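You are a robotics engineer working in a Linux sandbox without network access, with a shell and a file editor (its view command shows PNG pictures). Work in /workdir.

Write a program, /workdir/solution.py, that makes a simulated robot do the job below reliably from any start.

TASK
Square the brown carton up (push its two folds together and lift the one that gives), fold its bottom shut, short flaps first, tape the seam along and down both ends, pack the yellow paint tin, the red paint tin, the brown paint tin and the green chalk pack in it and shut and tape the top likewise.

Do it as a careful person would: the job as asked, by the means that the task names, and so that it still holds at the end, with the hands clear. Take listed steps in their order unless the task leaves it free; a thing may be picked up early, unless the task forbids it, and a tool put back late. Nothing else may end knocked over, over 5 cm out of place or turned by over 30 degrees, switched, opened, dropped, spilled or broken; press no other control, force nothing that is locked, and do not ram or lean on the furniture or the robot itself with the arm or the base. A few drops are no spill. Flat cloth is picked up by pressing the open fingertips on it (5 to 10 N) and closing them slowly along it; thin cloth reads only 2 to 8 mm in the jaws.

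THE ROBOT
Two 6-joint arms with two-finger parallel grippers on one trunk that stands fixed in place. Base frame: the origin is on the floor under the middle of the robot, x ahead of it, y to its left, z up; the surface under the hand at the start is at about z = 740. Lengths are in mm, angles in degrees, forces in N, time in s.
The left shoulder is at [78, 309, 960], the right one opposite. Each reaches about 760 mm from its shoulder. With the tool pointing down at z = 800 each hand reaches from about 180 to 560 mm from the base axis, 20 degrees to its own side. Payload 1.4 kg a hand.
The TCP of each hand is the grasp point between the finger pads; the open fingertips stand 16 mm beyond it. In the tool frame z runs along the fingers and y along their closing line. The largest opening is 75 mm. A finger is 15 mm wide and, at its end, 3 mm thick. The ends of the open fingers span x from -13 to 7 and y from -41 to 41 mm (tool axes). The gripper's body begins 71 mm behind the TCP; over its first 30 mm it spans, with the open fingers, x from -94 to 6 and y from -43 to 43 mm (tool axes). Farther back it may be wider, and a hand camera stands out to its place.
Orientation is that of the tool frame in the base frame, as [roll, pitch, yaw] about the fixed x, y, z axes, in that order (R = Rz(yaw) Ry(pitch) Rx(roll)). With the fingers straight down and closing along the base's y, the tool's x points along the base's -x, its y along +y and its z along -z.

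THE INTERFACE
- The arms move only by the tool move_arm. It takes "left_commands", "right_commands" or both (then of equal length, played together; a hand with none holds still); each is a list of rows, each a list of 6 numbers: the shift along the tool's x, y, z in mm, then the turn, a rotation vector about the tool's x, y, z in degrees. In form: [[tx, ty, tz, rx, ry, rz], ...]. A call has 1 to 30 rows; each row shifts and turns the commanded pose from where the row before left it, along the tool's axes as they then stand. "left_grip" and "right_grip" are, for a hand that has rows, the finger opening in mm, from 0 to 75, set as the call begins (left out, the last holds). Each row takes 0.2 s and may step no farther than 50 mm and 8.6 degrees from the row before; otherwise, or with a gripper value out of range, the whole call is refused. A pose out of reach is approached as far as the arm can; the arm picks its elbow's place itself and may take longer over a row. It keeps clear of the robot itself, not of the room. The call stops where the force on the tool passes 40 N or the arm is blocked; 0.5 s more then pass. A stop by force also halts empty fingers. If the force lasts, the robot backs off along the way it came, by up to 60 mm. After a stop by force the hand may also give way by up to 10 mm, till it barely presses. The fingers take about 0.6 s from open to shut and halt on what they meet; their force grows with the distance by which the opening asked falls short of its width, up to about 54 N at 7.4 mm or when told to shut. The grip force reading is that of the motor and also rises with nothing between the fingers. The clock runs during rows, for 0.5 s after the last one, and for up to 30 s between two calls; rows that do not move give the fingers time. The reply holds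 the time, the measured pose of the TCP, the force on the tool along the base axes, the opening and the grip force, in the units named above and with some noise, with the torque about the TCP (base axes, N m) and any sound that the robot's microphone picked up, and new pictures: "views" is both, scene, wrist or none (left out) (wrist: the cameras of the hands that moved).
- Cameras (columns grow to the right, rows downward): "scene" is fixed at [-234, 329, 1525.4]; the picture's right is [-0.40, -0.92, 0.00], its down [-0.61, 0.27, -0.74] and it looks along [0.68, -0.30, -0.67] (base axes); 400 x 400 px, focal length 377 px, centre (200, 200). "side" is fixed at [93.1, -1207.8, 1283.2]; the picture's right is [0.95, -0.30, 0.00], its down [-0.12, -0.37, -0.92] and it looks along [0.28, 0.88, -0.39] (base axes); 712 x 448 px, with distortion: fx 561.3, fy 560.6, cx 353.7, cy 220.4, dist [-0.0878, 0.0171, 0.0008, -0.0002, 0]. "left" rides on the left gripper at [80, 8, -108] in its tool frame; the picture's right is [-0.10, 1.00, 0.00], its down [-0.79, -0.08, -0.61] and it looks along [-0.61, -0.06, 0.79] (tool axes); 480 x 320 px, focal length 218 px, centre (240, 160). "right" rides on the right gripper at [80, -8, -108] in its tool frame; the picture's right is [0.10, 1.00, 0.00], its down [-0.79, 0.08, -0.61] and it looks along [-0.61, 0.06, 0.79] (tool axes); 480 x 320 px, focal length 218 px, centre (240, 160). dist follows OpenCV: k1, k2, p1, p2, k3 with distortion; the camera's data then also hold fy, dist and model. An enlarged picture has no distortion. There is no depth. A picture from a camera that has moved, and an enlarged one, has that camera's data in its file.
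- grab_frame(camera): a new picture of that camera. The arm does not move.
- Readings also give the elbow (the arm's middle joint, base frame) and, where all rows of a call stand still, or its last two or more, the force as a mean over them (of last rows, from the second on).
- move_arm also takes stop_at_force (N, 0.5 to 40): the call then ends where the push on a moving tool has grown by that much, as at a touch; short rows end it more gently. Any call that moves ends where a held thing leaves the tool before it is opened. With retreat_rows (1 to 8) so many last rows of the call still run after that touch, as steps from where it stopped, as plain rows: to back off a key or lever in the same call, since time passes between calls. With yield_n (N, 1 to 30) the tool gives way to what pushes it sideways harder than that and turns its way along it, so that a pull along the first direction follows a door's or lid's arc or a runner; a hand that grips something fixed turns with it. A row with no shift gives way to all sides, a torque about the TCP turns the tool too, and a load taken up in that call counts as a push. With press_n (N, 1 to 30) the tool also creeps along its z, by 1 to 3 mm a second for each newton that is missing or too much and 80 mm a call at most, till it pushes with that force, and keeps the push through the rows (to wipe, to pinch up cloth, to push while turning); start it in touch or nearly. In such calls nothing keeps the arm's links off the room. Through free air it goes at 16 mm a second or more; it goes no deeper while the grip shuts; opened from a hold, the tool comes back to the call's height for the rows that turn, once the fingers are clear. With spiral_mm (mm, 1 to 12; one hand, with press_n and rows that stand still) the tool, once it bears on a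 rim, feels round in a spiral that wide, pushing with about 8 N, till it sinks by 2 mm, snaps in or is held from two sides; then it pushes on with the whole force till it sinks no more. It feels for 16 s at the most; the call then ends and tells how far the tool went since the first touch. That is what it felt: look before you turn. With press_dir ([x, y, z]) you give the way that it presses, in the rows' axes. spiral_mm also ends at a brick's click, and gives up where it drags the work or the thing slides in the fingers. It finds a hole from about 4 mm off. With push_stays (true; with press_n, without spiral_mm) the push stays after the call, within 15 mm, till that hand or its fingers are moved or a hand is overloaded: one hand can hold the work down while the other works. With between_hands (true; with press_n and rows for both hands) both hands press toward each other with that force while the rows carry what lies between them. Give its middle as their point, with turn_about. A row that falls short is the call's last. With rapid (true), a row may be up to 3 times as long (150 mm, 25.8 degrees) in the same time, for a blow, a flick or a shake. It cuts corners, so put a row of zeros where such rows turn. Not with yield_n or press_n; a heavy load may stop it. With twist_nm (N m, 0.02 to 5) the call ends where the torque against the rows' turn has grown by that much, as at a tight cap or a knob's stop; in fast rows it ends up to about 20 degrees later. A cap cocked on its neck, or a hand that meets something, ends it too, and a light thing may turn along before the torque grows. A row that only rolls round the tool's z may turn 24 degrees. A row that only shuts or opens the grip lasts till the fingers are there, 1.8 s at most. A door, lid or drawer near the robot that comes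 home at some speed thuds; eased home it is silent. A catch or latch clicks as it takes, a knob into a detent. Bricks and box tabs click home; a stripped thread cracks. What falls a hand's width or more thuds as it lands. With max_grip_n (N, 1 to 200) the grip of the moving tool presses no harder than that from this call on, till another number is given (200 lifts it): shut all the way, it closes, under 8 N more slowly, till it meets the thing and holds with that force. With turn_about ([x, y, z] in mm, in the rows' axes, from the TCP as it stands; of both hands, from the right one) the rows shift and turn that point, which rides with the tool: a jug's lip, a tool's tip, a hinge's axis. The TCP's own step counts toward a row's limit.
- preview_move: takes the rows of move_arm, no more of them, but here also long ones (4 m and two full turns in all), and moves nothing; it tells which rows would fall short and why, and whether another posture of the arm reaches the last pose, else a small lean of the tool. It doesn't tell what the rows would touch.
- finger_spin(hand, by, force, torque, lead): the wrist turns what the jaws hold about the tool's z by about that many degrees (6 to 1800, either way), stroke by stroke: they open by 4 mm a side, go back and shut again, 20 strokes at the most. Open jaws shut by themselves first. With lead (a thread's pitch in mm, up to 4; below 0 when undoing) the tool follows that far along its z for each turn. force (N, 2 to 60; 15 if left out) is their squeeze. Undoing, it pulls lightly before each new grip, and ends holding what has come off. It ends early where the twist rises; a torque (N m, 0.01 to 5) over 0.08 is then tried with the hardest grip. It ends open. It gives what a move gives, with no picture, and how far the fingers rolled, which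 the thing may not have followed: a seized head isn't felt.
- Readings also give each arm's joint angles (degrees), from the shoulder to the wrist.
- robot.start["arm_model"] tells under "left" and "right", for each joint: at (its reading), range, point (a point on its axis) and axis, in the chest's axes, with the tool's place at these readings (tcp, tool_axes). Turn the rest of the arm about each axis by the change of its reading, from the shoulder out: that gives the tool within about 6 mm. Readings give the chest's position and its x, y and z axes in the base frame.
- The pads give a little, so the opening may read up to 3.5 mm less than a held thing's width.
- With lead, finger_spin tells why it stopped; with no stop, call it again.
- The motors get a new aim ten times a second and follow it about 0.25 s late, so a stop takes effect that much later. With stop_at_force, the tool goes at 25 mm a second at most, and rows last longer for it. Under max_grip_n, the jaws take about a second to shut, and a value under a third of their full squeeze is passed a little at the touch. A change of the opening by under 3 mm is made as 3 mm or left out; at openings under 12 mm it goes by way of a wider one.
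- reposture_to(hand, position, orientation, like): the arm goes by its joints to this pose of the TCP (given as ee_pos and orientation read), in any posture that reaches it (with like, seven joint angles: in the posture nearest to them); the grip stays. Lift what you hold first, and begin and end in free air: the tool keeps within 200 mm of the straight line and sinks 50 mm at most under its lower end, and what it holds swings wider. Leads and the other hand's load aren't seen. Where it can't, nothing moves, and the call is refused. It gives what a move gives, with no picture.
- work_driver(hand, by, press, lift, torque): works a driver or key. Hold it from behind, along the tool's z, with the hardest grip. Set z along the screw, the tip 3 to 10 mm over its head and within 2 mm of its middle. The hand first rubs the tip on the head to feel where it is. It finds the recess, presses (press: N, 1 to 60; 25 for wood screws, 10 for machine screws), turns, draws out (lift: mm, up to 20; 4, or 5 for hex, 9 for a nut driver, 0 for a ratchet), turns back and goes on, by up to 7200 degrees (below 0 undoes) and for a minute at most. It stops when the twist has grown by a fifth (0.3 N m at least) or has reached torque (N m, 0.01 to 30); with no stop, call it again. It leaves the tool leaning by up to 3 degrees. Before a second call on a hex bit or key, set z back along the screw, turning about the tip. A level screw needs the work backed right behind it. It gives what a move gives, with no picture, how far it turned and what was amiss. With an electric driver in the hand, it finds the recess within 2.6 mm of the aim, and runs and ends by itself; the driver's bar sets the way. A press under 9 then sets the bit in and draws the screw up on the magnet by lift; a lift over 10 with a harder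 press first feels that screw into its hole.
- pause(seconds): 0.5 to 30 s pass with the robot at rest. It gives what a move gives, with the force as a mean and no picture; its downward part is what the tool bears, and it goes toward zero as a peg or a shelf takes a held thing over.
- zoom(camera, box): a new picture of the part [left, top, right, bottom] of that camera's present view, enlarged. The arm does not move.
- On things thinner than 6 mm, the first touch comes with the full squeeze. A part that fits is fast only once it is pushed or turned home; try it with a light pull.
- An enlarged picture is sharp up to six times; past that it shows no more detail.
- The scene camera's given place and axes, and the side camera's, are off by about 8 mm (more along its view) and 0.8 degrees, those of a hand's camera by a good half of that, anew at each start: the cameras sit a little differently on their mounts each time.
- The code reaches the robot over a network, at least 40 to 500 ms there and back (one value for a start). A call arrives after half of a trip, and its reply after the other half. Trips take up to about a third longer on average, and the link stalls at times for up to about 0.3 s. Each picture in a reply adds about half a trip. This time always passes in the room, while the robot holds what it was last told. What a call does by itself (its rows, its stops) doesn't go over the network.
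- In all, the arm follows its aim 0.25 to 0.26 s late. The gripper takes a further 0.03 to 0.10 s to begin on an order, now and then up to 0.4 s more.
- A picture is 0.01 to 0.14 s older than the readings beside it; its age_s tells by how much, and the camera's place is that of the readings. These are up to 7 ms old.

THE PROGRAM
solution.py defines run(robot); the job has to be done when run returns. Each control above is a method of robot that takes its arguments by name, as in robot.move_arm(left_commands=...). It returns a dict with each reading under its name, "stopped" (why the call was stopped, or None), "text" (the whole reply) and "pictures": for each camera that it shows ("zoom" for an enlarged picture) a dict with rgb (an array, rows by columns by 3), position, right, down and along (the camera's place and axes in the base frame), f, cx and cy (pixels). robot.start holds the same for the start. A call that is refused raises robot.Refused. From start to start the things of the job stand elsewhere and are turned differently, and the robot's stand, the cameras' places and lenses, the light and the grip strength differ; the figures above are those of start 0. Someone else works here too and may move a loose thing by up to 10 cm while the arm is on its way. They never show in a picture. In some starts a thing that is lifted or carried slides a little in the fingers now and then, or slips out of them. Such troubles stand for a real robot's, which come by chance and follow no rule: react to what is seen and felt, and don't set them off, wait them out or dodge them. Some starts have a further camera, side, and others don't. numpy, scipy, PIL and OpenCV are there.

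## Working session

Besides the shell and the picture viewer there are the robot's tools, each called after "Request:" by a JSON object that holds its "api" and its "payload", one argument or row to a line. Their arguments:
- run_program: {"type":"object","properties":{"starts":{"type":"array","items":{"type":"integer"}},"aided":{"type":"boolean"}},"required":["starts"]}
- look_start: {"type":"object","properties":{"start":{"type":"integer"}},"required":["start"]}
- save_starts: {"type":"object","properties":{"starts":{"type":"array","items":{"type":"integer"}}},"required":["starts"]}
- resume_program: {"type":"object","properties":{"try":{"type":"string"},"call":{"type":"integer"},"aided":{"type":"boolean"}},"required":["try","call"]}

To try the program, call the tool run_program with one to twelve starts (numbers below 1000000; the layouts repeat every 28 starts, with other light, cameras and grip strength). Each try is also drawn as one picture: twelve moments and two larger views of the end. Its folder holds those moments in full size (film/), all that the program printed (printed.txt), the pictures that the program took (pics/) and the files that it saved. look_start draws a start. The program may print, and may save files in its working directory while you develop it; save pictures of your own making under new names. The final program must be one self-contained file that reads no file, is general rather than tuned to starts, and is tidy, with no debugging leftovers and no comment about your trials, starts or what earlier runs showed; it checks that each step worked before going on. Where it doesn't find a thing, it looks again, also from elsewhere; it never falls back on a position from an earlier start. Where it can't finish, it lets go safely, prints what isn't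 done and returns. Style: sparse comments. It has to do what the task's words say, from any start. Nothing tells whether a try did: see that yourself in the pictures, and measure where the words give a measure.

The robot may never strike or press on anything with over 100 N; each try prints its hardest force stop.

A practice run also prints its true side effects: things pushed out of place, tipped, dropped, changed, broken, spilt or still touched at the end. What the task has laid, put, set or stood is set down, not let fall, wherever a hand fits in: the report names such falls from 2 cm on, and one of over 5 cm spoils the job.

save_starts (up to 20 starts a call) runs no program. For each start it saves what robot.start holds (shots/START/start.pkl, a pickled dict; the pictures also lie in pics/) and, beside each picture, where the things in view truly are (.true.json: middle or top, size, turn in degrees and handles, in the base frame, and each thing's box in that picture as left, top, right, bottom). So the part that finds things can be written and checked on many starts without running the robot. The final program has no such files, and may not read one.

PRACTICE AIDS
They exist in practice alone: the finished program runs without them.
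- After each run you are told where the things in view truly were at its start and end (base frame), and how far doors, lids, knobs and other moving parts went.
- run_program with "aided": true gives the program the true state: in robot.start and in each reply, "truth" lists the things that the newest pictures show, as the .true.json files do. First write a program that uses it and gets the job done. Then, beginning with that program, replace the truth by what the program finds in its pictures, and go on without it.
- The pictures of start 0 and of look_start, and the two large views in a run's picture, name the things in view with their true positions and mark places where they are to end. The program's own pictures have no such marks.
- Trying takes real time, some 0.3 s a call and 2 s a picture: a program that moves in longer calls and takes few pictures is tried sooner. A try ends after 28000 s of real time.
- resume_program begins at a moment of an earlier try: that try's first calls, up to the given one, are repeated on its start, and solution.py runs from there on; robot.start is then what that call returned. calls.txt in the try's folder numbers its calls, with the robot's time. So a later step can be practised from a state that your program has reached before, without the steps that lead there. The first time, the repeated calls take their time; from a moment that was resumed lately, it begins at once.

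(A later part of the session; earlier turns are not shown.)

```bash
cd /workdir; cat src/10_base.py
```

```text
from dataclasses import dataclass, replace
from functools import lru_cache, partial
from itertools import product

import cv2
import numpy as np
from scipy.spatial.transform import Rotation

TABLE = 740.0
SIDE = {'left': 1, 'right': -1}
OTHER = {'left': 'right', 'right': 'left'}
LIMITS = np.array([[-148, 173], [-88, 118], [37, 175], [-88, 88], [2, 178], [-118, 118]], float)
STIFFNESS = np.array([80, 80, 80, 10.5, 10.5, 10])
DOWN = np.diag([-1.0, 1.0, -1.0])
TIP = np.array([0.0, 0.0, 16.0])
PAD = np.array([-3.0, 0.0, 16.0])
UP = np.array([0.0, 0.0, 1.0])
STEP_PRICE = 0.6


class Trouble(Exception):
    pass


def V(*a):
    return np.array(a, float)


def unit(v):
    return v / np.linalg.norm(v, axis=-1, keepdims=True)


def sin(a):
    return np.sin(np.radians(a))


def cos(a):
    return np.cos(np.radians(a))


def atan(y, x):
    return np.degrees(np.arctan2(y, x))


def wrap(a, period=360):
    return (a + period / 2) % period - period / 2


def Rx(a):
    return np.array([[1, 0, 0], [0, cos(a), -sin(a)], [0, sin(a), cos(a)]])


def Ry(a):
    return np.array([[cos(a), 0, sin(a)], [0, 1, 0], [-sin(a), 0, cos(a)]])


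def Rz(a):
    return np.array([[cos(a), -sin(a), 0], [sin(a), cos(a), 0], [0, 0, 1]])


def turn(vector):
    return cv2.Rodrigues(np.radians(np.array(vector, float)))[0]


def rotvec(R):
    return Rotation.from_matrix(R).as_rotvec(degrees=True)


class Pose:
    """A frame, with the force (N) and moment (N m) that a hand is to exert there."""

    def __init__(self, p, R=np.eye(3), wrench=np.zeros(6)):
        self.p, self.R, self.wrench = np.array(p, float), R, wrench

    def __matmul__(self, other):
        return Pose(self.p + self.R @ other.p, self.R @ other.R)

    def __call__(self, *point):
        return np.asarray(point[0] if len(point) == 1 else point, float) @ self.R.T + self.p

    def inverse(self):
        return Pose(-self.R.T @ self.p, self.R.T)

    def moved(self, *by):
        return Pose(self.p + (by[0] if len(by) == 1 else V(*by)), self.R, self.wrench)

    def pushing(self, force, at=TIP):
        force = np.asarray(force, float)
        return Pose(self.p, self.R, self.wrench + np.r_[force, np.cross(self.R @ at / 1000, force)])

    def twisting(self, moment):
        return Pose(self.p, self.R, self.wrench + np.r_[0, 0, 0, moment])

    def toward(self, other, t):
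        return Pose(self.p + t * (other.p - self.p), turn(t * rotvec(other.R @ self.R.T)) @ self.R,
                    self.wrench + t * (other.wrench - self.wrench))


def place(point, R, at=TIP):
    return Pose(point - R @ np.asarray(at, float), R)


def level(x, y, yaw=0, z=TABLE):
    return Pose((x, y, z), Rz(yaw))


def hand(heading, tilt):
    """Fingers down, then swung forward by tilt toward the heading."""
    return Rz(heading) @ Ry(-tilt) @ DOWN


def best_of(options, margins):
    """The option whose smallest margin is the greatest, and that margin."""
    best, most = None, -np.inf
    for option in options:
        low = np.inf
        for margin in margins(option):
            low = min(low, margin)
            if low <= most:
                break
        else:
            best, most = option, low
    return best, most


def nearest(margins, centre, steps, counts, enough=10):
    """Like best_of, on a grid round the centre, where each step from it has its price."""
    def priced(k):
        price = STEP_PRICE * np.linalg.norm(k)
        yield enough - price
        yield from (margin - price for margin in margins(np.add(centre, np.multiply(k, steps))))

    k, margin = best_of(sorted(product(*(range(-n, n + 1) for n in counts)), key=np.linalg.norm), priced)
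    return np.add(centre, np.multiply(k, steps)), margin + STEP_PRICE * np.linalg.norm(k)


# ---------------------------------------------------------------- arms

def chain(side, q):
    s = SIDE[side]
    base = V(60, 300 * s, 960)
    R = Rz(-s * q[0])
    points, axes = [base, base + 20 * R[:, 0]], [-s * UP] + [R[:, 1]] * 3
    for angle, link in zip(q[1:4], ((0, 0, 264), (-60, 0, 245), (0, 0, 74))):
        R = R @ Ry(angle)
        points.append(points[-1] + R @ link)
    axes.append(-s * R[:, 0])
    R = R @ Rx(-s * (q[4] - 90)) @ Rz(-s * q[5])
    points.append(points[-1])
    axes.append(-s * R[:, 2])
    return Pose(points[-1] + R @ (44, 0, 166.3), R), np.array(points), np.array(axes)


def fk(side, q):
    return chain(side, q)[0]


def ik(side, pose):
    s = SIDE[side]
    wrist = pose(-44, 0, -166.3) - V(60, 300 * s, 960)
    bearing = atan(wrist[1], wrist[0])
    M = Rz(-bearing) @ pose.R
    yaw = -np.degrees(np.arcsin(np.clip(M[1, 2], -1, 1)))
    pitch = wrap(atan(M[0, 2], M[2, 2]) - 120) + 120
    N = Rx(-yaw) @ Ry(-pitch) @ M
    x, y = np.hypot(*wrist[:2]) - 20 - 74 * sin(pitch), wrist[2] - 74 * cos(pitch)
    upper, fore = 264, np.hypot(60, 245)
    c = (x * x + y * y - upper ** 2 - fore ** 2) / (2 * upper * fore)
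    bend = np.degrees(np.arccos(np.clip(c, -1, 1)))
    shoulder = atan(x, y) - atan(fore * sin(bend), upper + fore * cos(bend))
    elbow = bend + 13.76 - 200 * max(0, c - 1)
    return V(-s * bearing, shoulder, elbow, pitch - shoulder - elbow, 90 - s * yaw, -s * atan(N[1, 0], N[0, 0]))


def torques(side, q, wrench):
    tool, points, axes = chain(side, q)
    return (axes * (np.cross((tool.p - points) / 1000, wrench[:3]) + wrench[3:])).sum(1)


def sag(q):
    """How far the links give under the arm's own weight."""
    upper, fore, hand = sin(np.cumsum(q[1:4]) - (0, 14, 0)) * (8.0, 4.6, 1.45)
    return V(0, 0.05 * (upper + fore + hand), 0.05 * (fore + hand), 0.13 * hand, 0, 0)


def slack(q):
    return float(np.minimum(q - LIMITS[:, 0], LIMITS[:, 1] - q).min())


FINGER = np.array([[0, 2, 11, 6], [-2, 3, -2, 8], [-7, 5, -18, 12], [-10, 8, -36, 16], [-45, 4, -46, 14],
                   [-72, 4, -54, 12], [-90, 4, -58, 8], [-4, 17, -57, 12]], float)
PALM = np.array([[x, y, -76, 20] for x in (-14, -44, -74) for y in (-23, 23)] +
                [[-44, 0, z, 32] for z in (-110, -140, -170)] +
                [[x, 0, -120, 8] for x in (0, 20, 40, 60)] + [[87, 0, -114, 20]], float)


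def hand_balls(width):
    finger = FINGER + (0, width / 2, 0, 0)
    return np.vstack([finger, finger * (1, -1, 1, 1), PALM])


SHUT, OPEN, NOTHING = hand_balls(0), hand_balls(75), np.zeros((0, 4))
LATTICE = V(*product(np.linspace(-1, 1, 7), np.linspace(-1, 1, 7), (-1, 0, 1)))


class Block:
    def __init__(self, pose, *half):
        self.pose, self.half = pose, V(*half)

    def gap(self, balls):
        d = np.abs((balls[:, :3] - self.pose.p) @ self.pose.R) - self.half
        return (np.linalg.norm(np.maximum(d, 0), axis=1) + np.minimum(d.max(1), 0) - balls[:, 3]).min()

    @property
    def balls(self):
        return np.c_[self.pose(LATTICE * self.half), np.zeros(len(LATTICE))]


def height(balls):
    return (balls[:, 2] - balls[:, 3]).min() - TABLE


def gap_between(a, b):
    return (np.linalg.norm(a[:, None, :3] - b[None, :, :3], axis=2) - a[:, None, 3] - b[None, :, 3]).min()


def find_way(start, goal, gap, room=25):
    """Joint postures from start to goal that keep clear, by two random trees grown toward each other."""
    ends = [(q, min(gap(q) - 3, room)) for q in (start, goal)]

    def free(a, b):
        n = int(np.abs(b - a).max() / 2.5) + 1
        for k in np.random.default_rng(n).permutation(n):
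            q = a + (b - a) * (k + 1) / n
            if gap(q) < min([room] + [g + max(0, np.abs(q - e).max() - 8) for e, g in ends]):
                return False
        return True

    if free(start, goal):
        return [goal]
    rng = np.random.default_rng(0)
    trees = [[[start]], [[goal]]]
    for i in range(1500):
        own, other = trees[i % 2], trees[1 - i % 2]
        aim = np.clip(start + (goal - start) * rng.random() + rng.normal(0, 15 + i / 20, 6), *(LIMITS + (4, -4)).T)
        near = min(own, key=lambda way: np.linalg.norm(way[-1] - aim))
        q = near[-1] + (aim - near[-1]) * min(1, 35 / np.linalg.norm(aim - near[-1]))
        if not free(near[-1], q):
            continue
        own.append(near + [q])
        link = min(other, key=lambda way: np.linalg.norm(way[-1] - q))
        if free(q, link[-1]):
            rest = (own[-1] + link[::-1])[::1 - 2 * (i % 2)]
            way = [start]
            while len(rest) > 1:
                rest = rest[next(k for k in range(len(rest) - 1, 0, -1) if k == 1 or free(rest[0], rest[k])):]
                way.append(rest[0])
            return way[1:]
    raise Trouble('no clear way for the arm')


class Arm:
    def __init__(self, side, reply):
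        self.side = side
        self.offset, self.base = np.zeros(6), np.zeros(3)
        self.friction = V(0.5, 0.55, 0.5, 0.3, 0.3, 0.3)
        self.load, self.held = None, NOTHING
        self.read(reply)
        self.reset()
        picture = reply['pictures'][side]
        axes = Rotation.from_matrix(np.c_[picture['right'], picture['down'], picture['along']]).as_matrix()
        self.mount = self.reading.inverse() @ Pose(picture['position'], axes)

    def read(self, reply):
        h = self.side
        R = Rotation.from_euler('xyz', reply[h + '_orientation'], degrees=True).as_matrix()
        self.reading = Pose(reply[h + '_ee_pos'], R)
        self.q = ik(h, self.reading)
        self.force = np.array(reply.get(h + '_mean force', reply[h + '_contact_force']), float)
        self.width = reply[h + '_gripper_width']

    def reset(self):
        self.command, self.aim = self.reading, self.pose
        self.q_aim, self.heading, self.bias = self.q, np.zeros(6), np.zeros(6)

    def true(self, q):
        return fk(self.side, q + self.offset + sag(q)).moved(self.base)

    @property
    def pose(self):
        return self.true(self.q)

    def joints(self, pose):
        q = ik(self.side, pose.moved(-self.base)) - self.offset
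        return q - sag(q)

    def balls(self, q, shape=None):
        """The hand and the arm as rows of centre and radius."""
        shape = np.vstack([hand_balls(self.width), self.held]) if shape is None else shape
        tool, p, axes = chain(self.side, q + self.offset)
        out = SIDE[self.side] * axes[4]
        arm = [p[4] + 40 * out, p[4] + 68 * out, (p[3] + p[4]) / 2 + 55 * out, p[3]]
        arm += [p[2] + k * (p[3] - p[2]) for k in (0, 0.25, 0.5, 0.75)]
        return np.c_[np.vstack([tool(shape[:, :3]), arm]) + self.base, np.r_[shape[:, 3], 32, 32, 25, 42, 60, 55, 50, 45]]

    def steer(self, pose):
        """The command that makes the soft joints rest at this pose under its wrench, their load and friction."""
        if self.load:
            pose = pose.pushing(self.load[0] * UP, self.load[1])
        q = self.joints(pose)
        self.worst = min(getattr(self, 'worst', (99,)), (slack(q), *q.round()))  #DEV
        if slack(q) < -15:
            raise Trouble('out of reach')
        q = np.clip(q, *LIMITS.T)
        self.heading = np.clip(self.heading + (q - self.q_aim) / 0.3, -1, 1)
        self.bias = self.bias * np.exp(-np.abs(q - self.q_aim).max() / 30)
        self.q_aim = q
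        q = q + self.bias + self.heading * self.friction + np.degrees(torques(self.side, q, pose.wrench) / STIFFNESS)
        return fk(self.side, np.clip(q, *LIMITS.T))

    def trim(self):
        error = self.q_aim - self.q
        wrong = np.abs(error) > 0.06
        self.heading = np.where(wrong & (self.heading * np.sign(error) < 0.6), 0.6 * np.sign(error), self.heading)
        self.bias = np.clip(self.bias + wrong * error, -2.5, 2.5)

    def row(self, command):
        step = self.command.inverse() @ command
        self.command = command
        return np.r_[step.p, rotvec(step.R)]


class Body:
    def __init__(self, robot):
        self.robot, self.reply = robot, robot.start
        self.arms = {h: Arm(h, robot.start) for h in SIDE}
        self.left, self.right = self.arms['left'], self.arms['right']
        self.blocks = {}

    def take(self, reply):
        self.reply = reply
        for arm in self.arms.values():
            arm.read(reply)
        return reply

    def move(self, left=None, right=None, step=30.0, swing=6.0, rest=0, **options):
        """Leads the hands through their poses in step."""
        ways = {h: list(w) if isinstance(w, (list, tuple)) else [w]
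                for h, w in (('left', left), ('right', right)) if w is not None}
        for h in SIDE:
            if h + '_grip' in options:
                ways.setdefault(h, [self.arms[h].aim])
        commands = {h: [] for h in ways}
        for i in range(max(map(len, ways.values()))):
            legs = {h: (self.arms[h].aim, w[min(i, len(w) - 1)]) for h, w in ways.items()}
            n = int(np.ceil(max(max(np.linalg.norm(b.p - a.p) / step, np.linalg.norm(rotvec(b.R @ a.R.T)) / swing,
                                    np.linalg.norm((b.wrench - a.wrench)[:3]) / 3, 1) for a, b in legs.values())))
            for h, (a, b) in legs.items():
                commands[h] += [self.arms[h].steer(a.toward(b, k / n)) for k in range(1, n + 1)]
                self.arms[h].aim = b
        self.send(commands, rest, **options)

    def gap(self, side, width=0, ignore=()):
        """How far a posture keeps from the table, the things and the other arm."""
        arm, other = self.arms[side], self.arms[OTHER[side]]
        shape, others = np.vstack([hand_balls(max(arm.width, width)), arm.held]), other.balls(other.q)
        blocks = [block for name, block in self.blocks.items() if name not in ignore]

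        def gap(q):
            own = arm.balls(q, shape)
            return min([height(own), gap_between(own, others) - 10] + [block.gap(own) for block in blocks])
        return gap

    def room(self, *ignore, **hands):
        """The least of the joints' slack (degrees) and half the gaps (mm) that these poses and hand shapes leave."""
        found, shapes = [], []
        for side, (pose, shape) in hands.items():
            q = self.arms[side].joints(pose)
            if slack(q) < -6:
                return slack(q)
            shapes.append(self.arms[side].balls(q, shape))
            found += [slack(q)] + [block.gap(shapes[-1]) / 2 for name, block in self.blocks.items()
                                   if name != 'carton' and name not in ignore]
        return min(found + [gap_between(*shapes) / 1.5] if len(shapes) == 2 else found)

    def travel(self, side, pose, grip=None, ignore=(), **options):
        arm = self.arms[side]
        goal = np.clip(arm.joints(pose), *LIMITS.T)
        if grip is not None:
            options[side + '_grip'] = grip
        for _ in range(2):
            way = [arm.q_aim] + find_way(arm.q_aim, goal, self.gap(side, grip or 0, ignore))
            poses = []
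            for a, b in zip(way, way[1:]):
                n = int(max(np.abs(b - a).max() / 7, np.linalg.norm(arm.true(b).p - arm.true(a).p) / 40)) + 1
                poses += [arm.true(a + (b - a) * k / n) for k in range(1, n + 1)]
            self.move(**{side: poses}, step=48, swing=8.3, **options)
            if np.abs(arm.q - goal).max() < 4:
                return
            print('TRAVEL AGAIN', side, arm.q - goal)  #DEV
            arm.reset()
        raise Trouble('the arm does not get where it is sent')

    def settle(self, *hands, within=0.7):
        """Takes out what the joints fall short of their aim in free air."""
        for _ in range(5):
            arms = [a for a in map(self.arms.get, hands) if np.linalg.norm(a.pose.p - a.aim.p) > within]
            if not arms:
                break
            for arm in arms:
                arm.trim()
            self.move(**{arm.side: arm.aim for arm in arms})

    def grip(self, side, width):
        self.move(**{side: [self.arms[side].aim] * 4, side + '_grip': width})
        return self.arms[side].width

    def send(self, commands, rest=0, **options):
        rows = {h: [] for h in commands}
        for poses in zip(*commands.values()):
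            starts = [self.arms[h].command for h in commands]
            n = int(np.ceil(max(max(np.linalg.norm(b.p - a.p) / 49, np.linalg.norm(rotvec(b.R @ a.R.T)) / 8.4, 1)
                                for a, b in zip(starts, poses))))
            for h, a, b in zip(commands, starts, poses):
                rows[h] += [self.arms[h].row(a.toward(b, k / n)).tolist() for k in range(1, n + 1)]
        for h in rows:
            rows[h] += [[0.0] * 6] * rest
        count = len(next(iter(rows.values())))
        for i in range(0, count, 30):
            reply = self.take(self.robot.move_arm(**{h + '_commands': r[i:i + 30] for h, r in rows.items()}, **options))
            short = [text for key, text in reply.items() if 'out of reach' in key]
            if short: print('SHORT', self.robot.n, short)  #DEV
            if reply['stopped'] or any('other arm' in text for text in short):
                print('STOP', reply['stopped'])  #DEV
                for h in rows:
                    self.arms[h].reset()
                raise Trouble(f'the arm was stopped ({reply["stopped"] or "by the other arm"})')
```

```bash
cd /workdir; cat src/20_sight.py
```

```text
# ---------------------------------------------------------------- sight

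SHEET = Pose((0, -96.5, 0), Rx(63))


def ramp(x, low, high):
    return np.clip((x - low) / (high - low), 0, 1)


def sample(image, pixels):
    flat = (pixels.reshape(-1, pixels.shape[-2], 2) - 0.5).astype(np.float32)
    values = cv2.remap(image, flat, None, cv2.INTER_LINEAR)
    return values.reshape(pixels.shape[:-1] + image.shape[2:])


class View:
    """A hand camera's picture, with a map for each colour, judged against the pale table."""

    def __init__(self, picture, arm):
        self.arm, self.q = arm, arm.q
        self.f, self.centre = picture['f'], V(picture['cx'], picture['cy'])
        self.rgb = cv2.GaussianBlur(picture['rgb'].astype(np.float32), (0, 0), 0.7)
        tone = np.log(self.rgb + 4)
        tone -= np.median(tone[tone[..., 2] >= np.percentile(tone[..., 2], 88)], axis=0)
        a, b, light = tone[..., 0] - tone[..., 1], tone[..., 1] - tone[..., 2], tone.mean(2)
        hue, depth = atan(b, a), np.hypot(a, b)

        def colour(low, high, pale, deep):
            off = np.abs(wrap(hue - (low + high) / 2)) - (high - low) / 2
            return ramp(off, 10, 0) * ramp(depth, pale, deep)

        self.maps = {
            'card': colour(44, 70, 0.08, 0.28),
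            'tape': colour(48, 68, 0.42, 0.55),
            'yellow': colour(72, 90, 0.3, 0.7) * ramp(light, -1.3, -1.0),
            'red': colour(-8, 15, 0.15, 0.4),
            'brown': colour(24, 40, 0.08, 0.25) * ramp(light, -0.2, -0.45),
            'green': colour(112, 150, 0.12, 0.35),
            'pale': ramp(depth, 0.2, 0.12) * ramp(light, -0.6, -0.4),
            'ink': ramp(light, -0.2, -0.45)}
        robot = np.uint8((light < -0.9) & (b < 0.08) & (a < 0.08))
        self.light, self.shown = light, np.float32(1 - cv2.dilate(cv2.erode(robot, np.ones((5, 5))), np.ones((11, 11))))

    def camera(self):
        return self.arm.true(self.q) @ self.arm.mount

    def project(self, points):
        p = self.camera().inverse()(points)
        return self.centre + self.f * p[..., :2] / np.maximum(p[..., 2:], 1)

    def outline(self, parts):
        """Points along the silhouette of convex parts: the two corners that each lies between, its share and normal."""
        pixels = self.project(np.vstack(parts))
        starts = np.cumsum([0] + [len(part) for part in parts])
        hulls = [i + cv2.convexHull(np.float32(pixels[i:j]), returnPoints=False)[:, 0] for i, j in zip(starts, starts[1:])]
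        rows = []
        for hull in hulls:
            for i, j in zip(hull, np.roll(hull, -1)):
                n = int(min(np.linalg.norm(pixels[j] - pixels[i]), 600) / 5 + 0.7)
                rows += [(i, j, (k + 0.5) / n) for k in range(n)]
        i, j, t = np.reshape(rows, (-1, 3)).T
        i, j, t = np.int32(i), np.int32(j), t[:, None]
        corners = np.vstack(parts)
        points = self.project(corners[i] * (1 - t) + corners[j] * t)
        normals = unit(pixels[j] - pixels[i]) @ [[0, -1], [1, 0]]
        keep = ((points > 2) & (points < 2 * self.centre - 2)).all(1)
        for hull in hulls:
            edges = pixels[np.roll(hull, -1)] - pixels[hull]
            for out in (1, 3):
                spokes = (points + out * normals)[:, None] - pixels[hull]
                keep &= (spokes[..., 0] * edges[:, 1] - spokes[..., 1] * edges[:, 0]).max(1) > 0
        return i[keep], j[keep], t[keep], points[keep], normals[keep]

    def edges(self, parts, colour, reach):
        """The outline's points that have an edge of this colour within reach, with where it lies, and their share."""
        i, j, t, points, normals = self.outline(parts)
        if not len(i):
            return i, j, t, points, normals, 0
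        steps = np.arange(-reach - 4, reach + 4.1, 0.5)
        lines = points[:, None] + steps[:, None] * normals[:, None]
        like, shown = sample(self.maps[colour], lines), sample(self.shown, lines)
        window = lambda values, start: np.stack([values[:, start + k:len(steps) - 16 + start + k] for k in range(6)])
        clear = np.minimum(window(shown, 1).min(0), window(shown, 10).min(0)) > 0.9
        score = (window(like, 1).mean(0) - window(like, 10).mean(0)) * clear
        best = (score * (1 - 0.4 * (steps[8:-8] / reach) ** 2)).argmax(1)
        good = score[np.arange(len(i)), best] > 0.35
        near = points + steps[8 + best, None] * normals
        fine = np.arange(-3, 3.1, 0.25)
        rgb = sample(self.rgb, near[:, None] + fine[:, None] * normals[:, None])
        slope = np.einsum('nkc,nc->nk', rgb[:, 4:] - rgb[:, :-4], rgb[:, -1] - rgb[:, 0])
        weight = np.maximum(slope - 0.6 * slope.max(1, keepdims=True), 1e-6)
        found = near + (weight @ fine[2:-2] / weight.sum(1))[:, None] * normals
        return i[good], j[good], t[good], found[good], normals[good], clear[:, len(steps) // 2 - 8].sum()


def fit(views, shape, colour, x, spread, reaches=(25, 16, 10, 6, 4, 2.5)):
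    """Fits the silhouette of shape(x) to the views. Returns x and the share of the outline that is seen there."""
    x, spread = np.array(x, float), np.array(spread, float)
    prior = x.copy()
    for reach in reaches:
        parts = shape(x)
        matches = [view.edges(parts, colour, reach) for view in views]

        def misses(x):
            corners = np.vstack(shape(x))
            return np.concatenate([((view.project(corners[i] * (1 - t) + corners[j] * t) - found) * normals).sum(1)
                                   for view, (i, j, t, found, normals, _) in zip(views, matches)])

        miss = misses(x)
        slopes = np.stack([(misses(x + step) - miss) * 100 for step in np.diag(spread / 100)], 1)
        change = np.zeros(len(x))
        for _ in range(8):
            weighted = slopes.T / (1 + ((miss + slopes @ change) / (0.3 * reach)) ** 2) / max(4, reach)
            firmness = weighted @ slopes + np.eye(len(x))
            change = -np.linalg.solve(firmness, weighted @ miss + (x - prior) / spread)
        x = x + change * spread
    miss = misses(x)
    fit.miss = miss  #DEV
    return x, (np.abs(miss) < 2).sum() / max(sum(m[-1] for m in matches), 15)


def colour_at(views, colour, points):
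    """The mean of a colour over the views that show these points, and how many do."""
    total, count = 0, 0
    for view in views:
        pixels = view.project(points)
        shown = sample(view.shown, pixels)
        total, count = total + shown * sample(view.maps[colour], pixels), count + shown
    return total / np.maximum(count, 0.5), count


def hunt(views, colour, inside, outside, spots, yaws=(0,)):
    """The spot and yaw at which a pattern's inside points best show a colour and its outside points don't."""
    best = (-np.inf, None)
    for yaw in yaws:
        like = colour_at(views, colour, np.float32(spots[:, None] + np.vstack([inside, outside]) @ Rz(yaw).T))[0]
        scores = like[:, :len(inside)].mean(1) - like[:, len(inside):].mean(1)
        if scores.max() > best[0]:
            best = scores.max(), np.r_[spots[scores.argmax(), :2], yaw]
    return best


def grid(xs, ys, step):
    return slab(np.arange(xs[0], xs[1] + 1, step), np.arange(ys[0], ys[1] + 1, step), [TABLE])


def around(spot, radius, step):
    return grid(spot[0] + V(-radius, radius), spot[1] + V(-radius, radius), step)


def slab(xs, ys, zs):
    return V(*[(x, y, z) for x in xs for y in ys for z in zs])


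def drum(radius, zs, step=15):
    return V(*[(radius * cos(a), radius * sin(a), z) for a in range(0, 360, step) for z in zs])


@dataclass(frozen=True)
class Carton:
    """Where the carton rests and how it is folded.

    Its frame lies in the middle of the walls, x along the long ones and z toward the upper end. Roll is the turn
    from standing so, shear the angle between the walls. The flaps go round from the long one at -y; 0 is straight.
    """
    x: float
    y: float
    yaw: float
    roll: float = -90
    shear: float = 2.2
    upper: tuple = (0, 0, 0, 0)
    lower: tuple = (0, 0, 0, 0)

    def at(self, spot, **changes):
        return replace(self, x=spot[0], y=spot[1], yaw=spot[2], **changes)

    @property
    def spot(self):
        return V(self.x, self.y, self.yaw)

    @property
    def frame(self):
        R = Rz(self.yaw) @ Rx(-self.roll)
        return Pose((self.x, self.y, TABLE - (boards(self.shear, self.upper, self.lower) @ R[2]).min()), R)

    @property
    def rim(self):
        return self.frame @ Pose((0, 0, 50.5))

    @property
    def parts(self):
        return list(self.frame(boards(self.shear, self.upper, self.lower)))

    @property
    def block(self):
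        corners = boards(self.shear, self.upper, self.lower).reshape(-1, 3)
        low, high = corners.min(0), corners.max(0)
        return Block(self.frame @ Pose((low + high) / 2), *(high - low) / 2)


@lru_cache(200)
def boards(shear, upper, lower):
    lean = V(70 * cos(shear), 70 * sin(shear), 0)
    corners = V([-100, 0, 0], [100, 0, 0], [100, 0, 0], [-100, 0, 0]) + np.outer((-1, -1, 1, 1), lean)
    found = []
    for k, start in enumerate(corners):
        along = corners[(k + 1) % 4] - start
        width, wall = np.linalg.norm(along), Pose(start, Rz(atan(along[1], along[0])))
        found.append(wall(slab((-1.5, width + 1.5), (-3.5, 0), (-50.5, 50.5))))
        for end, angle in ((1, upper[k]), (-1, lower[k])):
            flap = wall @ Pose((0, 0, end * (50.5 - 3.5 * (k % 2))), Rx(-end * angle))
            found.append(flap(slab((3, width - 3), (-3.5, 0), (0, end * 71))))
    return np.array(found)


def find_carton(views, guess):
    """The carton near where it is thought to be, and the share of its outline that the views bear out."""
    def carton(x):
        return guess.at(x, shear=x[3], upper=tuple(x[4:8]), lower=tuple(x[8:]))

    flat = guess.shear < 5
    spread = [30, 30, 10, 0.01 if flat else 3] + [0.01 if flat or a == 90 else 8 for a in guess.upper]
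    spread += [0.01 if flat or a == 90 else 3 for a in guess.lower]
    x = np.r_[guess.spot, guess.shear, guess.upper, guess.lower]
    first = fit(views, lambda x: carton(x).parts, 'card', x, spread)
    if first[1] < 0.8:
        home = guess.at((0, 0, 0))
        walls = np.vstack(home.parts[::3]) - TABLE * UP
        inside = (walls - walls.mean(0)) * 0.9 + walls.mean(0)
        half = np.abs(np.vstack(home.parts)[:, :2]).max(0) + 15
        outside = np.vstack([slab((-half[0], half[0]), half[1] * V(-0.7, 0, 0.7), [0]),
                             slab(half[0] * V(-0.7, 0, 0.7), (-half[1], half[1]), [0])])
        x[:3] = hunt(views, 'card', inside, outside, around(guess.spot, 150, 10), guess.yaw + np.arange(-45, 46, 7.5))[1]
        first = max(first, fit(views, lambda x: carton(x).parts, 'card', x, spread), key=lambda found: found[1])
    return carton(first[0]), first[1]


def camera_place(views):
    """Where a hand's camera sits in the tool frame, from where it sees the tips of the open fingers."""
    view = views[0]
    light = cv2.resize(np.percentile([v.light for v in views], 75, axis=0), None, fx=4, fy=4)
    across, sums = 0, 0
    for tip in V([4.8, -39.5, 13.3], [4.8, 39.5, 13.3]):
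        x, y = np.int32(4 * view.project(view.arm.true(view.q)(tip)))
        rows, columns = np.nonzero(light[y - 130:y + 130, x - 160:x + 160] < -0.6)
        if len(rows) < 50 or rows.min() == 0:
            return None
        top = rows < rows.min() + 14
        pixel = V(columns[top].mean() + x - 159.5, rows[top].mean() + y - 129.5) / 4
        ray = unit(view.arm.mount.R @ V(*(pixel - view.centre), view.f))
        square = np.eye(3) - np.outer(ray, ray)
        across, sums = across + square, sums + square @ tip
    return np.linalg.solve(across, sums)


def calibrate(views, spot):
    """Fits both arms' joint offsets, bases and camera mounts to pictures of the flat carton."""
    arms = list(dict.fromkeys(view.arm for view in views))
    mounts, spread = [], [30, 30, 6, 1]
    for arm in arms:
        seat = camera_place([view for view in views if view.arm is arm])
        mounts.append(Pose(arm.mount.p if seat is None else seat, arm.mount.R))
        spread += [1.2] * 3 + [3] * 3 + [10, 4, 8] + [5 if seat is None else 0.7] * 3 + [0.5] * 3

    def shape(x):
        for arm, mount, own in zip(arms, mounts, x[4:].reshape(len(arms), -1)):
            arm.offset, arm.base, arm.mount = own[:6], own[6:9], mount @ Pose(own[9:12], turn(own[12:]))
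        return [part + x[3] * unit((part - V(*x[:2], 0)) * (1, 1, 0)) for part in Carton(*x[:3]).parts]

    x, seen = fit(views, shape, 'card', np.r_[spot, np.zeros(len(spread) - 3)], spread, (50, 40, 30, 20, 12, 7, 4, 2.5))
    shape(x)
    return x[:3], seen


def find_flat(views):
    """The flat carton's x, y and yaw, roughly."""
    inside = slab((-150, -75, 0, 75, 150), (-100, -35, 35, 100), [8])
    outside = np.vstack([slab((-195, 195), (-100, -35, 35, 100), [8]), slab((-150, -75, 0, 75, 150), (-145, 145), [8])])
    _, x = hunt(views, 'card', inside, outside, grid((220, 720), (-480, 200), 20), range(-140, 40, 10))
    score, x = hunt(views, 'card', inside, outside, around(x, 30, 10), x[2] + np.arange(-9, 10, 3))
    return x if score > 0.4 else None


def turned_round(views, flat):
    """Whether the slots in the flat carton's upper layer show that it lies the other way round."""
    def slot(u):
        lines = level(*flat)(slab(u + np.arange(-6, 7), np.r_[-115:-55:10, 65:125:10], [10])).reshape(13, -1, 3)
        light = np.sum([sample(view.light * view.shown, view.project(lines)).mean(1) for view in views], axis=0)
        return light.min() - np.median(light)

    return slot(30) < slot(-30)


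def find_thing(views, name, spots, yaw=None):
    """A thing's x, y, yaw and the height at which it seems to stand, or None."""
    colour, yaws = name, range(-180, 180, 10) if yaw is None else yaw + V(0, -10, 10)
    if name == 'gun':
        colour, parts = 'red', [drum(37, (54, 55)), slab((-190, -64), (-34.5, -14), (15, 43))]
        inside = np.vstack([drum(22, [55], 90), slab((-175, -145, -115, -85), [-23], [35])])
        outside = np.vstack([drum(55, [55], 90), slab((-165, -105), (-60, 14), [35])])
    elif name == 'green':
        yaws, parts = yaws[::2] if yaw is None else yaws, [slab((-37.5, 37.5), (-22.5, 22.5), (0, 26))]
        inside, outside = slab((-30, 0, 30), (-15, 15), [22]), np.vstack([slab((-25, 25), (-38, 38), [22]), drum(55, [22], 180)])
    else:
        yaws, parts = [0], [drum(24, (3.5, 38))]
        inside, outside = np.vstack([drum(16, [37], 60), [0, 0, 37]]), drum(40, [37], 45)
    score, x = hunt(views, colour, inside, outside, spots, yaws)
    find_thing.score, find_thing.seen = score, 0  #DEV
    if score < 0.35:
        return None
    spread, reaches = (8, 8, 10 if len(yaws) > 1 else 0.001, 3), (14, 9, 6, 4, 3, 3)[2 * (yaw is None):]
    x, seen = fit(views, lambda x: [level(*x)(part) for part in parts], colour, [*x, TABLE], spread, reaches)
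    find_thing.seen = seen  #DEV
    return x if seen > 0.35 else None


def find_leaflet(views):
    """The leaning leaflet's x, y and yaw, by its two rows of drawings."""
    inside = SHEET(slab(np.add.outer((-146, -49, 49, 146), (-22, 22)).ravel(), (65, 200), [0]))
    outside = SHEET(np.vstack([slab((-146, -49, 49, 146), (15, 122), [0]), slab((-205, 205), (65, 200), [0])]))
    _, x = hunt(views, 'ink', inside, outside, grid((550, 950), (-500, 200), 16), range(-130, -49, 8))
    score, x = hunt(views, 'ink', inside, outside, around(x, 20, 5), x[2] + np.arange(-8, 9, 2))
    find_leaflet.score = score  #DEV
    return x if score > 0.4 else None


def find_table(views, spot):
    """The outline of the table top on which this spot lies."""
    points = grid((100, 800), (-800, 800), 5).reshape(141, -1, 3)
    (pale, count), card = colour_at(views, 'pale', points), colour_at(views, 'card', points)[0]
    flat = np.hypot(*(points - spot)[..., :2].T).T < 100
    top = cv2.morphologyEx(np.uint8((pale > 0.6) | flat), cv2.MORPH_OPEN, np.ones((5, 5)))
    labels = cv2.connectedComponents(cv2.dilate(top, np.ones((3, 3))) | np.uint8((card > 0.6) & (points[..., 1] < spot[1] + 250)))[1]
    mine = (labels == np.median(labels[flat])) & (pale > 0.6) & (top > 0)
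    return cv2.convexHull(np.float32(points[mine][:, :2]))
```

```bash
cd /workdir; cat src/30_poses.py
```

```text
# ---------------------------------------------------------------- grips

GOODS = {'yellow': 'yellow paint tin', 'red': 'red paint tin', 'brown': 'brown paint tin', 'green': 'green chalk pack'}
SLOTS = {'yellow': (38, -1), 'red': (-38, 1), 'brown': (38, 1), 'green': (-38, -1)}
SIZES = {'yellow': (50, 50, 38), 'red': (50, 50, 38), 'brown': (50, 50, 38), 'green': (75, 45, 26)}
STRAIGHT, CLOSED = (0, 0, 0, 0), (90, 90, 90, 90)

# The tape gun lies on its side, the roll over its frame's origin. It tapes with the handle held the other way round.
ROLLER, GUN_MIDDLE, GUN_WEIGHT = V(105, -63, 29), V(-10, -10, 29), 4.7
GUN = V(*[(28 * cos(a), 28 * sin(a), 29, 32) for a in range(0, 360, 60)],
        *[(x, -24, 29, 20) for x in (-70, -100, -130, -160, -178)], (*ROLLER, 26), (70, -46, 29, 26))
TAPING = Pose((-82, -24, 29), Ry(-15) @ Rz(180) @ DOWN)
BEND = 19 * np.pi / 2
TAPE_END = 97 + BEND + 45


def block_of(name, spot):
    if name == 'leaflet':
        return Block(level(*spot) @ SHEET @ Pose((0, 148, -60)), 212, 150, 62)
    if name == 'gun':
        return Block(level(*spot) @ Pose((-32, -20, 28)), 160, 64, 28)
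    return Block(level(*spot) @ Pose(UP * SIZES[name] / 2), *V(*SIZES[name]) / 2)


def balls_of(name, grip):
    """A held thing's balls in the tool frame."""
    balls = GUN if name == 'gun' else V(*[(x, 0, SIZES[name][2] / 2, 24) for x in V(-1, 1) * (SIZES[name][0] / 2 - 20)])
    return np.c_[grip.inverse()(balls[:, :3]), balls[:, 3]]


def carrying(name, heading, tilt):
    """A grip, in the thing's frame, to set it elsewhere."""
    if name == 'gun':
        return Pose((-85, -24, 29), hand(heading, tilt))
    return place(V(0, 0, 20 if name == 'green' else 28), hand(heading, tilt), V(-3, 0, 10 if name == 'green' else 7))


def packing(name, heading):
    """A shallow grip that keeps the camera over the flaps when the thing stands in the carton."""
    return place(V(0, 0, SIZES[name][2] - 2), hand(heading, -8), V(-12 if name == 'green' else -3, 0, 8))


def in_slot(carton, name, inset, z):
    u, s = SLOTS[name]
    R = Rz(carton.yaw) @ Ry(-np.interp(z, (140, 225), (0, 18))) @ hand(-90 * s, -8)
    return place(level(*carton.spot)(u, s * (41 - inset), z), R, V(-3, 0, 8))


def at_fold(flat, side, u, z, inward=0, down=0, lean=30):
    """Shut fingertips at one fold of the flat carton; u counts from the middle of the wall that stays down."""
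    s, frame = SIDE[side], level(*flat.spot)
    pose = frame @ place(V(u - 70, 0, z), Ry(-s * lean) @ hand(90, 0), TIP if s > 0 else V(0, 3, 16))
    return pose.pushing(frame.R @ V(s * inward, 0, -down))


def raising(flat, hinge, angle, share=1, out=0):
    """The right hand on the rising fold, with the push that keeps it from slipping off."""
    angles = (0, 12, 25, 40, 60, 95, 105, 120, 145)
    inward = share * np.interp(angle, angles, (21, 21, 14, 9, 6, 4.5, 3.2, 2, 1))
    down = share * np.interp(angle, angles, (0, 1.8, 2.6, 2.7, 2.8, 3.5, 6, 6, 4.5))
    return at_fold(flat, 'right', hinge[0] + 140 * cos(angle) - inward / 3 + out, hinge[1] + 140 * sin(angle), inward, down)


def backing(flat, angle):
    """The left hand at the fold that stays down."""
    return at_fold(flat, 'left', -106, 2, np.interp(angle, (12, 40, 95, 105), (21, 9, 4, 0)),
                   np.interp(angle, (12, 60), (8, 3)), np.interp(angle, (40, 100), (30, 48)))


def long_hinge(carton, s):
    return carton.rim @ Pose(s * V(70 * cos(carton.shear), 1.7 + 70 * sin(carton.shear), 0))


def pinch(carton, s, along, lean, bend=0, flip=1):
    """A grip on the long flap at side s, bent inward by bend, with the fingers leaning along it."""
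    y, z = V(0, flip, 0), -V(sin(lean), 0, cos(lean))
    return long_hinge(carton, s) @ Pose((0, 0, 0), Rx(s * bend)) @ Pose((along, 0, 54), np.c_[np.cross(y, z), y, z])


def steadying(carton, side):
    return pinch(carton, -1, -50 * SIDE[side], -45 * SIDE[side], flip=SIDE[side])


def standing_up(lying, spot, share):
    """The left hand that tips the lying carton onto its far end by the upper flap."""
    carton = lying.at(lying.spot + share * (spot - lying.spot), roll=90 * share - 90)
    grip = pinch(carton, 1, -50, -45, np.interp(share, (0, 1 / 3, 1), (-25, -8, -7)))
    return grip.moved(0, 0, np.interp(share, (0, 0.22, 1), (0, 20, 30)))


def on_short_flap(rim, side, angle, out=0, force=0):
    s = -SIDE[side]
    normal = rim.R @ V(s * cos(angle), 0, sin(angle))
    R = rim.R @ hand(90 + s * np.interp(angle, (0, 60), (78, 88)), np.interp(angle, (0, 90, 130, 165), (35, 30, 20, 5)))
    point = rim(V(s * 100, 0, -3.5) + V(-s * sin(angle), 0, cos(angle)) * np.interp(angle, (0, 90, 140), (58, 54, 50)))
    return place(point + normal * (3.5 + 10 * abs(normal @ R[:, 0]) + out), R, PAD).pushing(-force * normal)


def on_both_short_flaps(carton, s, z, force=0):
    n, tilt = (-35, 12) if s > 0 else (-8, 8)
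    return (carton.rim @ place(V(0, n, z), hand(90, np.interp(z, (25, 90), (tilt, 25))), PAD)).pushing(-force * UP)


def bending(carton, s, angle):
    """The left hand on a long flap, with the crease's moment and a push that keeps the carton down."""
    pose, hinge = pinch(carton, s, -86, -83, angle), long_hinge(carton, s)
    pose = pose.pushing(-3 * min(1, angle / 10 + 0.3) * UP, pose.inverse()(hinge(-86, 0, 0)))
    return pose.twisting(0.28 * s * min(1, angle / 25) * hinge.R[:, 0])


def on_both_long_flaps(carton, z, force=0):
    return (carton.rim @ place(V(-72, 0, z), hand(0, 42), V(5, 0, 16))).pushing(-force * UP)


def beside_seam(carton, z, force=0, brace=0):
    pose = place(carton.rim(0, 52, z), Rz(carton.yaw + 28) @ hand(-90, 50) @ Rz(-90), PAD)
    return pose.pushing(-force * UP - brace * carton.rim.R[:, 0])


def astride(frame, side, splay, pitch, at, half=103.5, out=0, force=0):
    """Shut fingers against the wall that faces their arm."""
    s = SIDE[side]
    along, inward = V(0, sin(pitch), cos(pitch)), V(s, 0, 0)
    y, z = s * (sin(splay) * along - cos(splay) * inward), cos(splay) * along + sin(splay) * inward
    pose = frame @ place(V(-s * (half + 2 + out), *at), np.c_[np.cross(y, z), y, z], PAD)
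    return pose.pushing(force * s * frame.R[:, 0], PAD)


def track(distance):
    """The roller's middle at a distance along the tape from the middle of the seam, and the surface's normal and run."""
    end, past = -np.sign(distance), abs(distance) - 97
    angle = end * 90 * np.clip(past / BEND, 0, 1)
    normal = V(sin(angle), 0, cos(angle))
    return V(end * min(abs(distance), 97), 0, -3.5 - max(0, past - BEND)) + 19 * normal, normal, V(-cos(angle), 0, sin(angle))


def distance_on_track(point):
    u, z = abs(point[0]) - 97, point[2] + 3.5
    return -np.sign(point[0]) * (97 + (u if u < 0 else BEND - z if z < 0 else BEND * atan(u, z) / 90))


def rolling(rim, point, lean):
    return rim @ place(point, Ry(-lean) @ V([0, 1, 0], [0, 0, -1], [-1, 0, 0]), ROLLER) @ TAPING


def gun_lean(distance):
    return np.interp(distance, (-35, 82, 95), (0, 52, 58))
```

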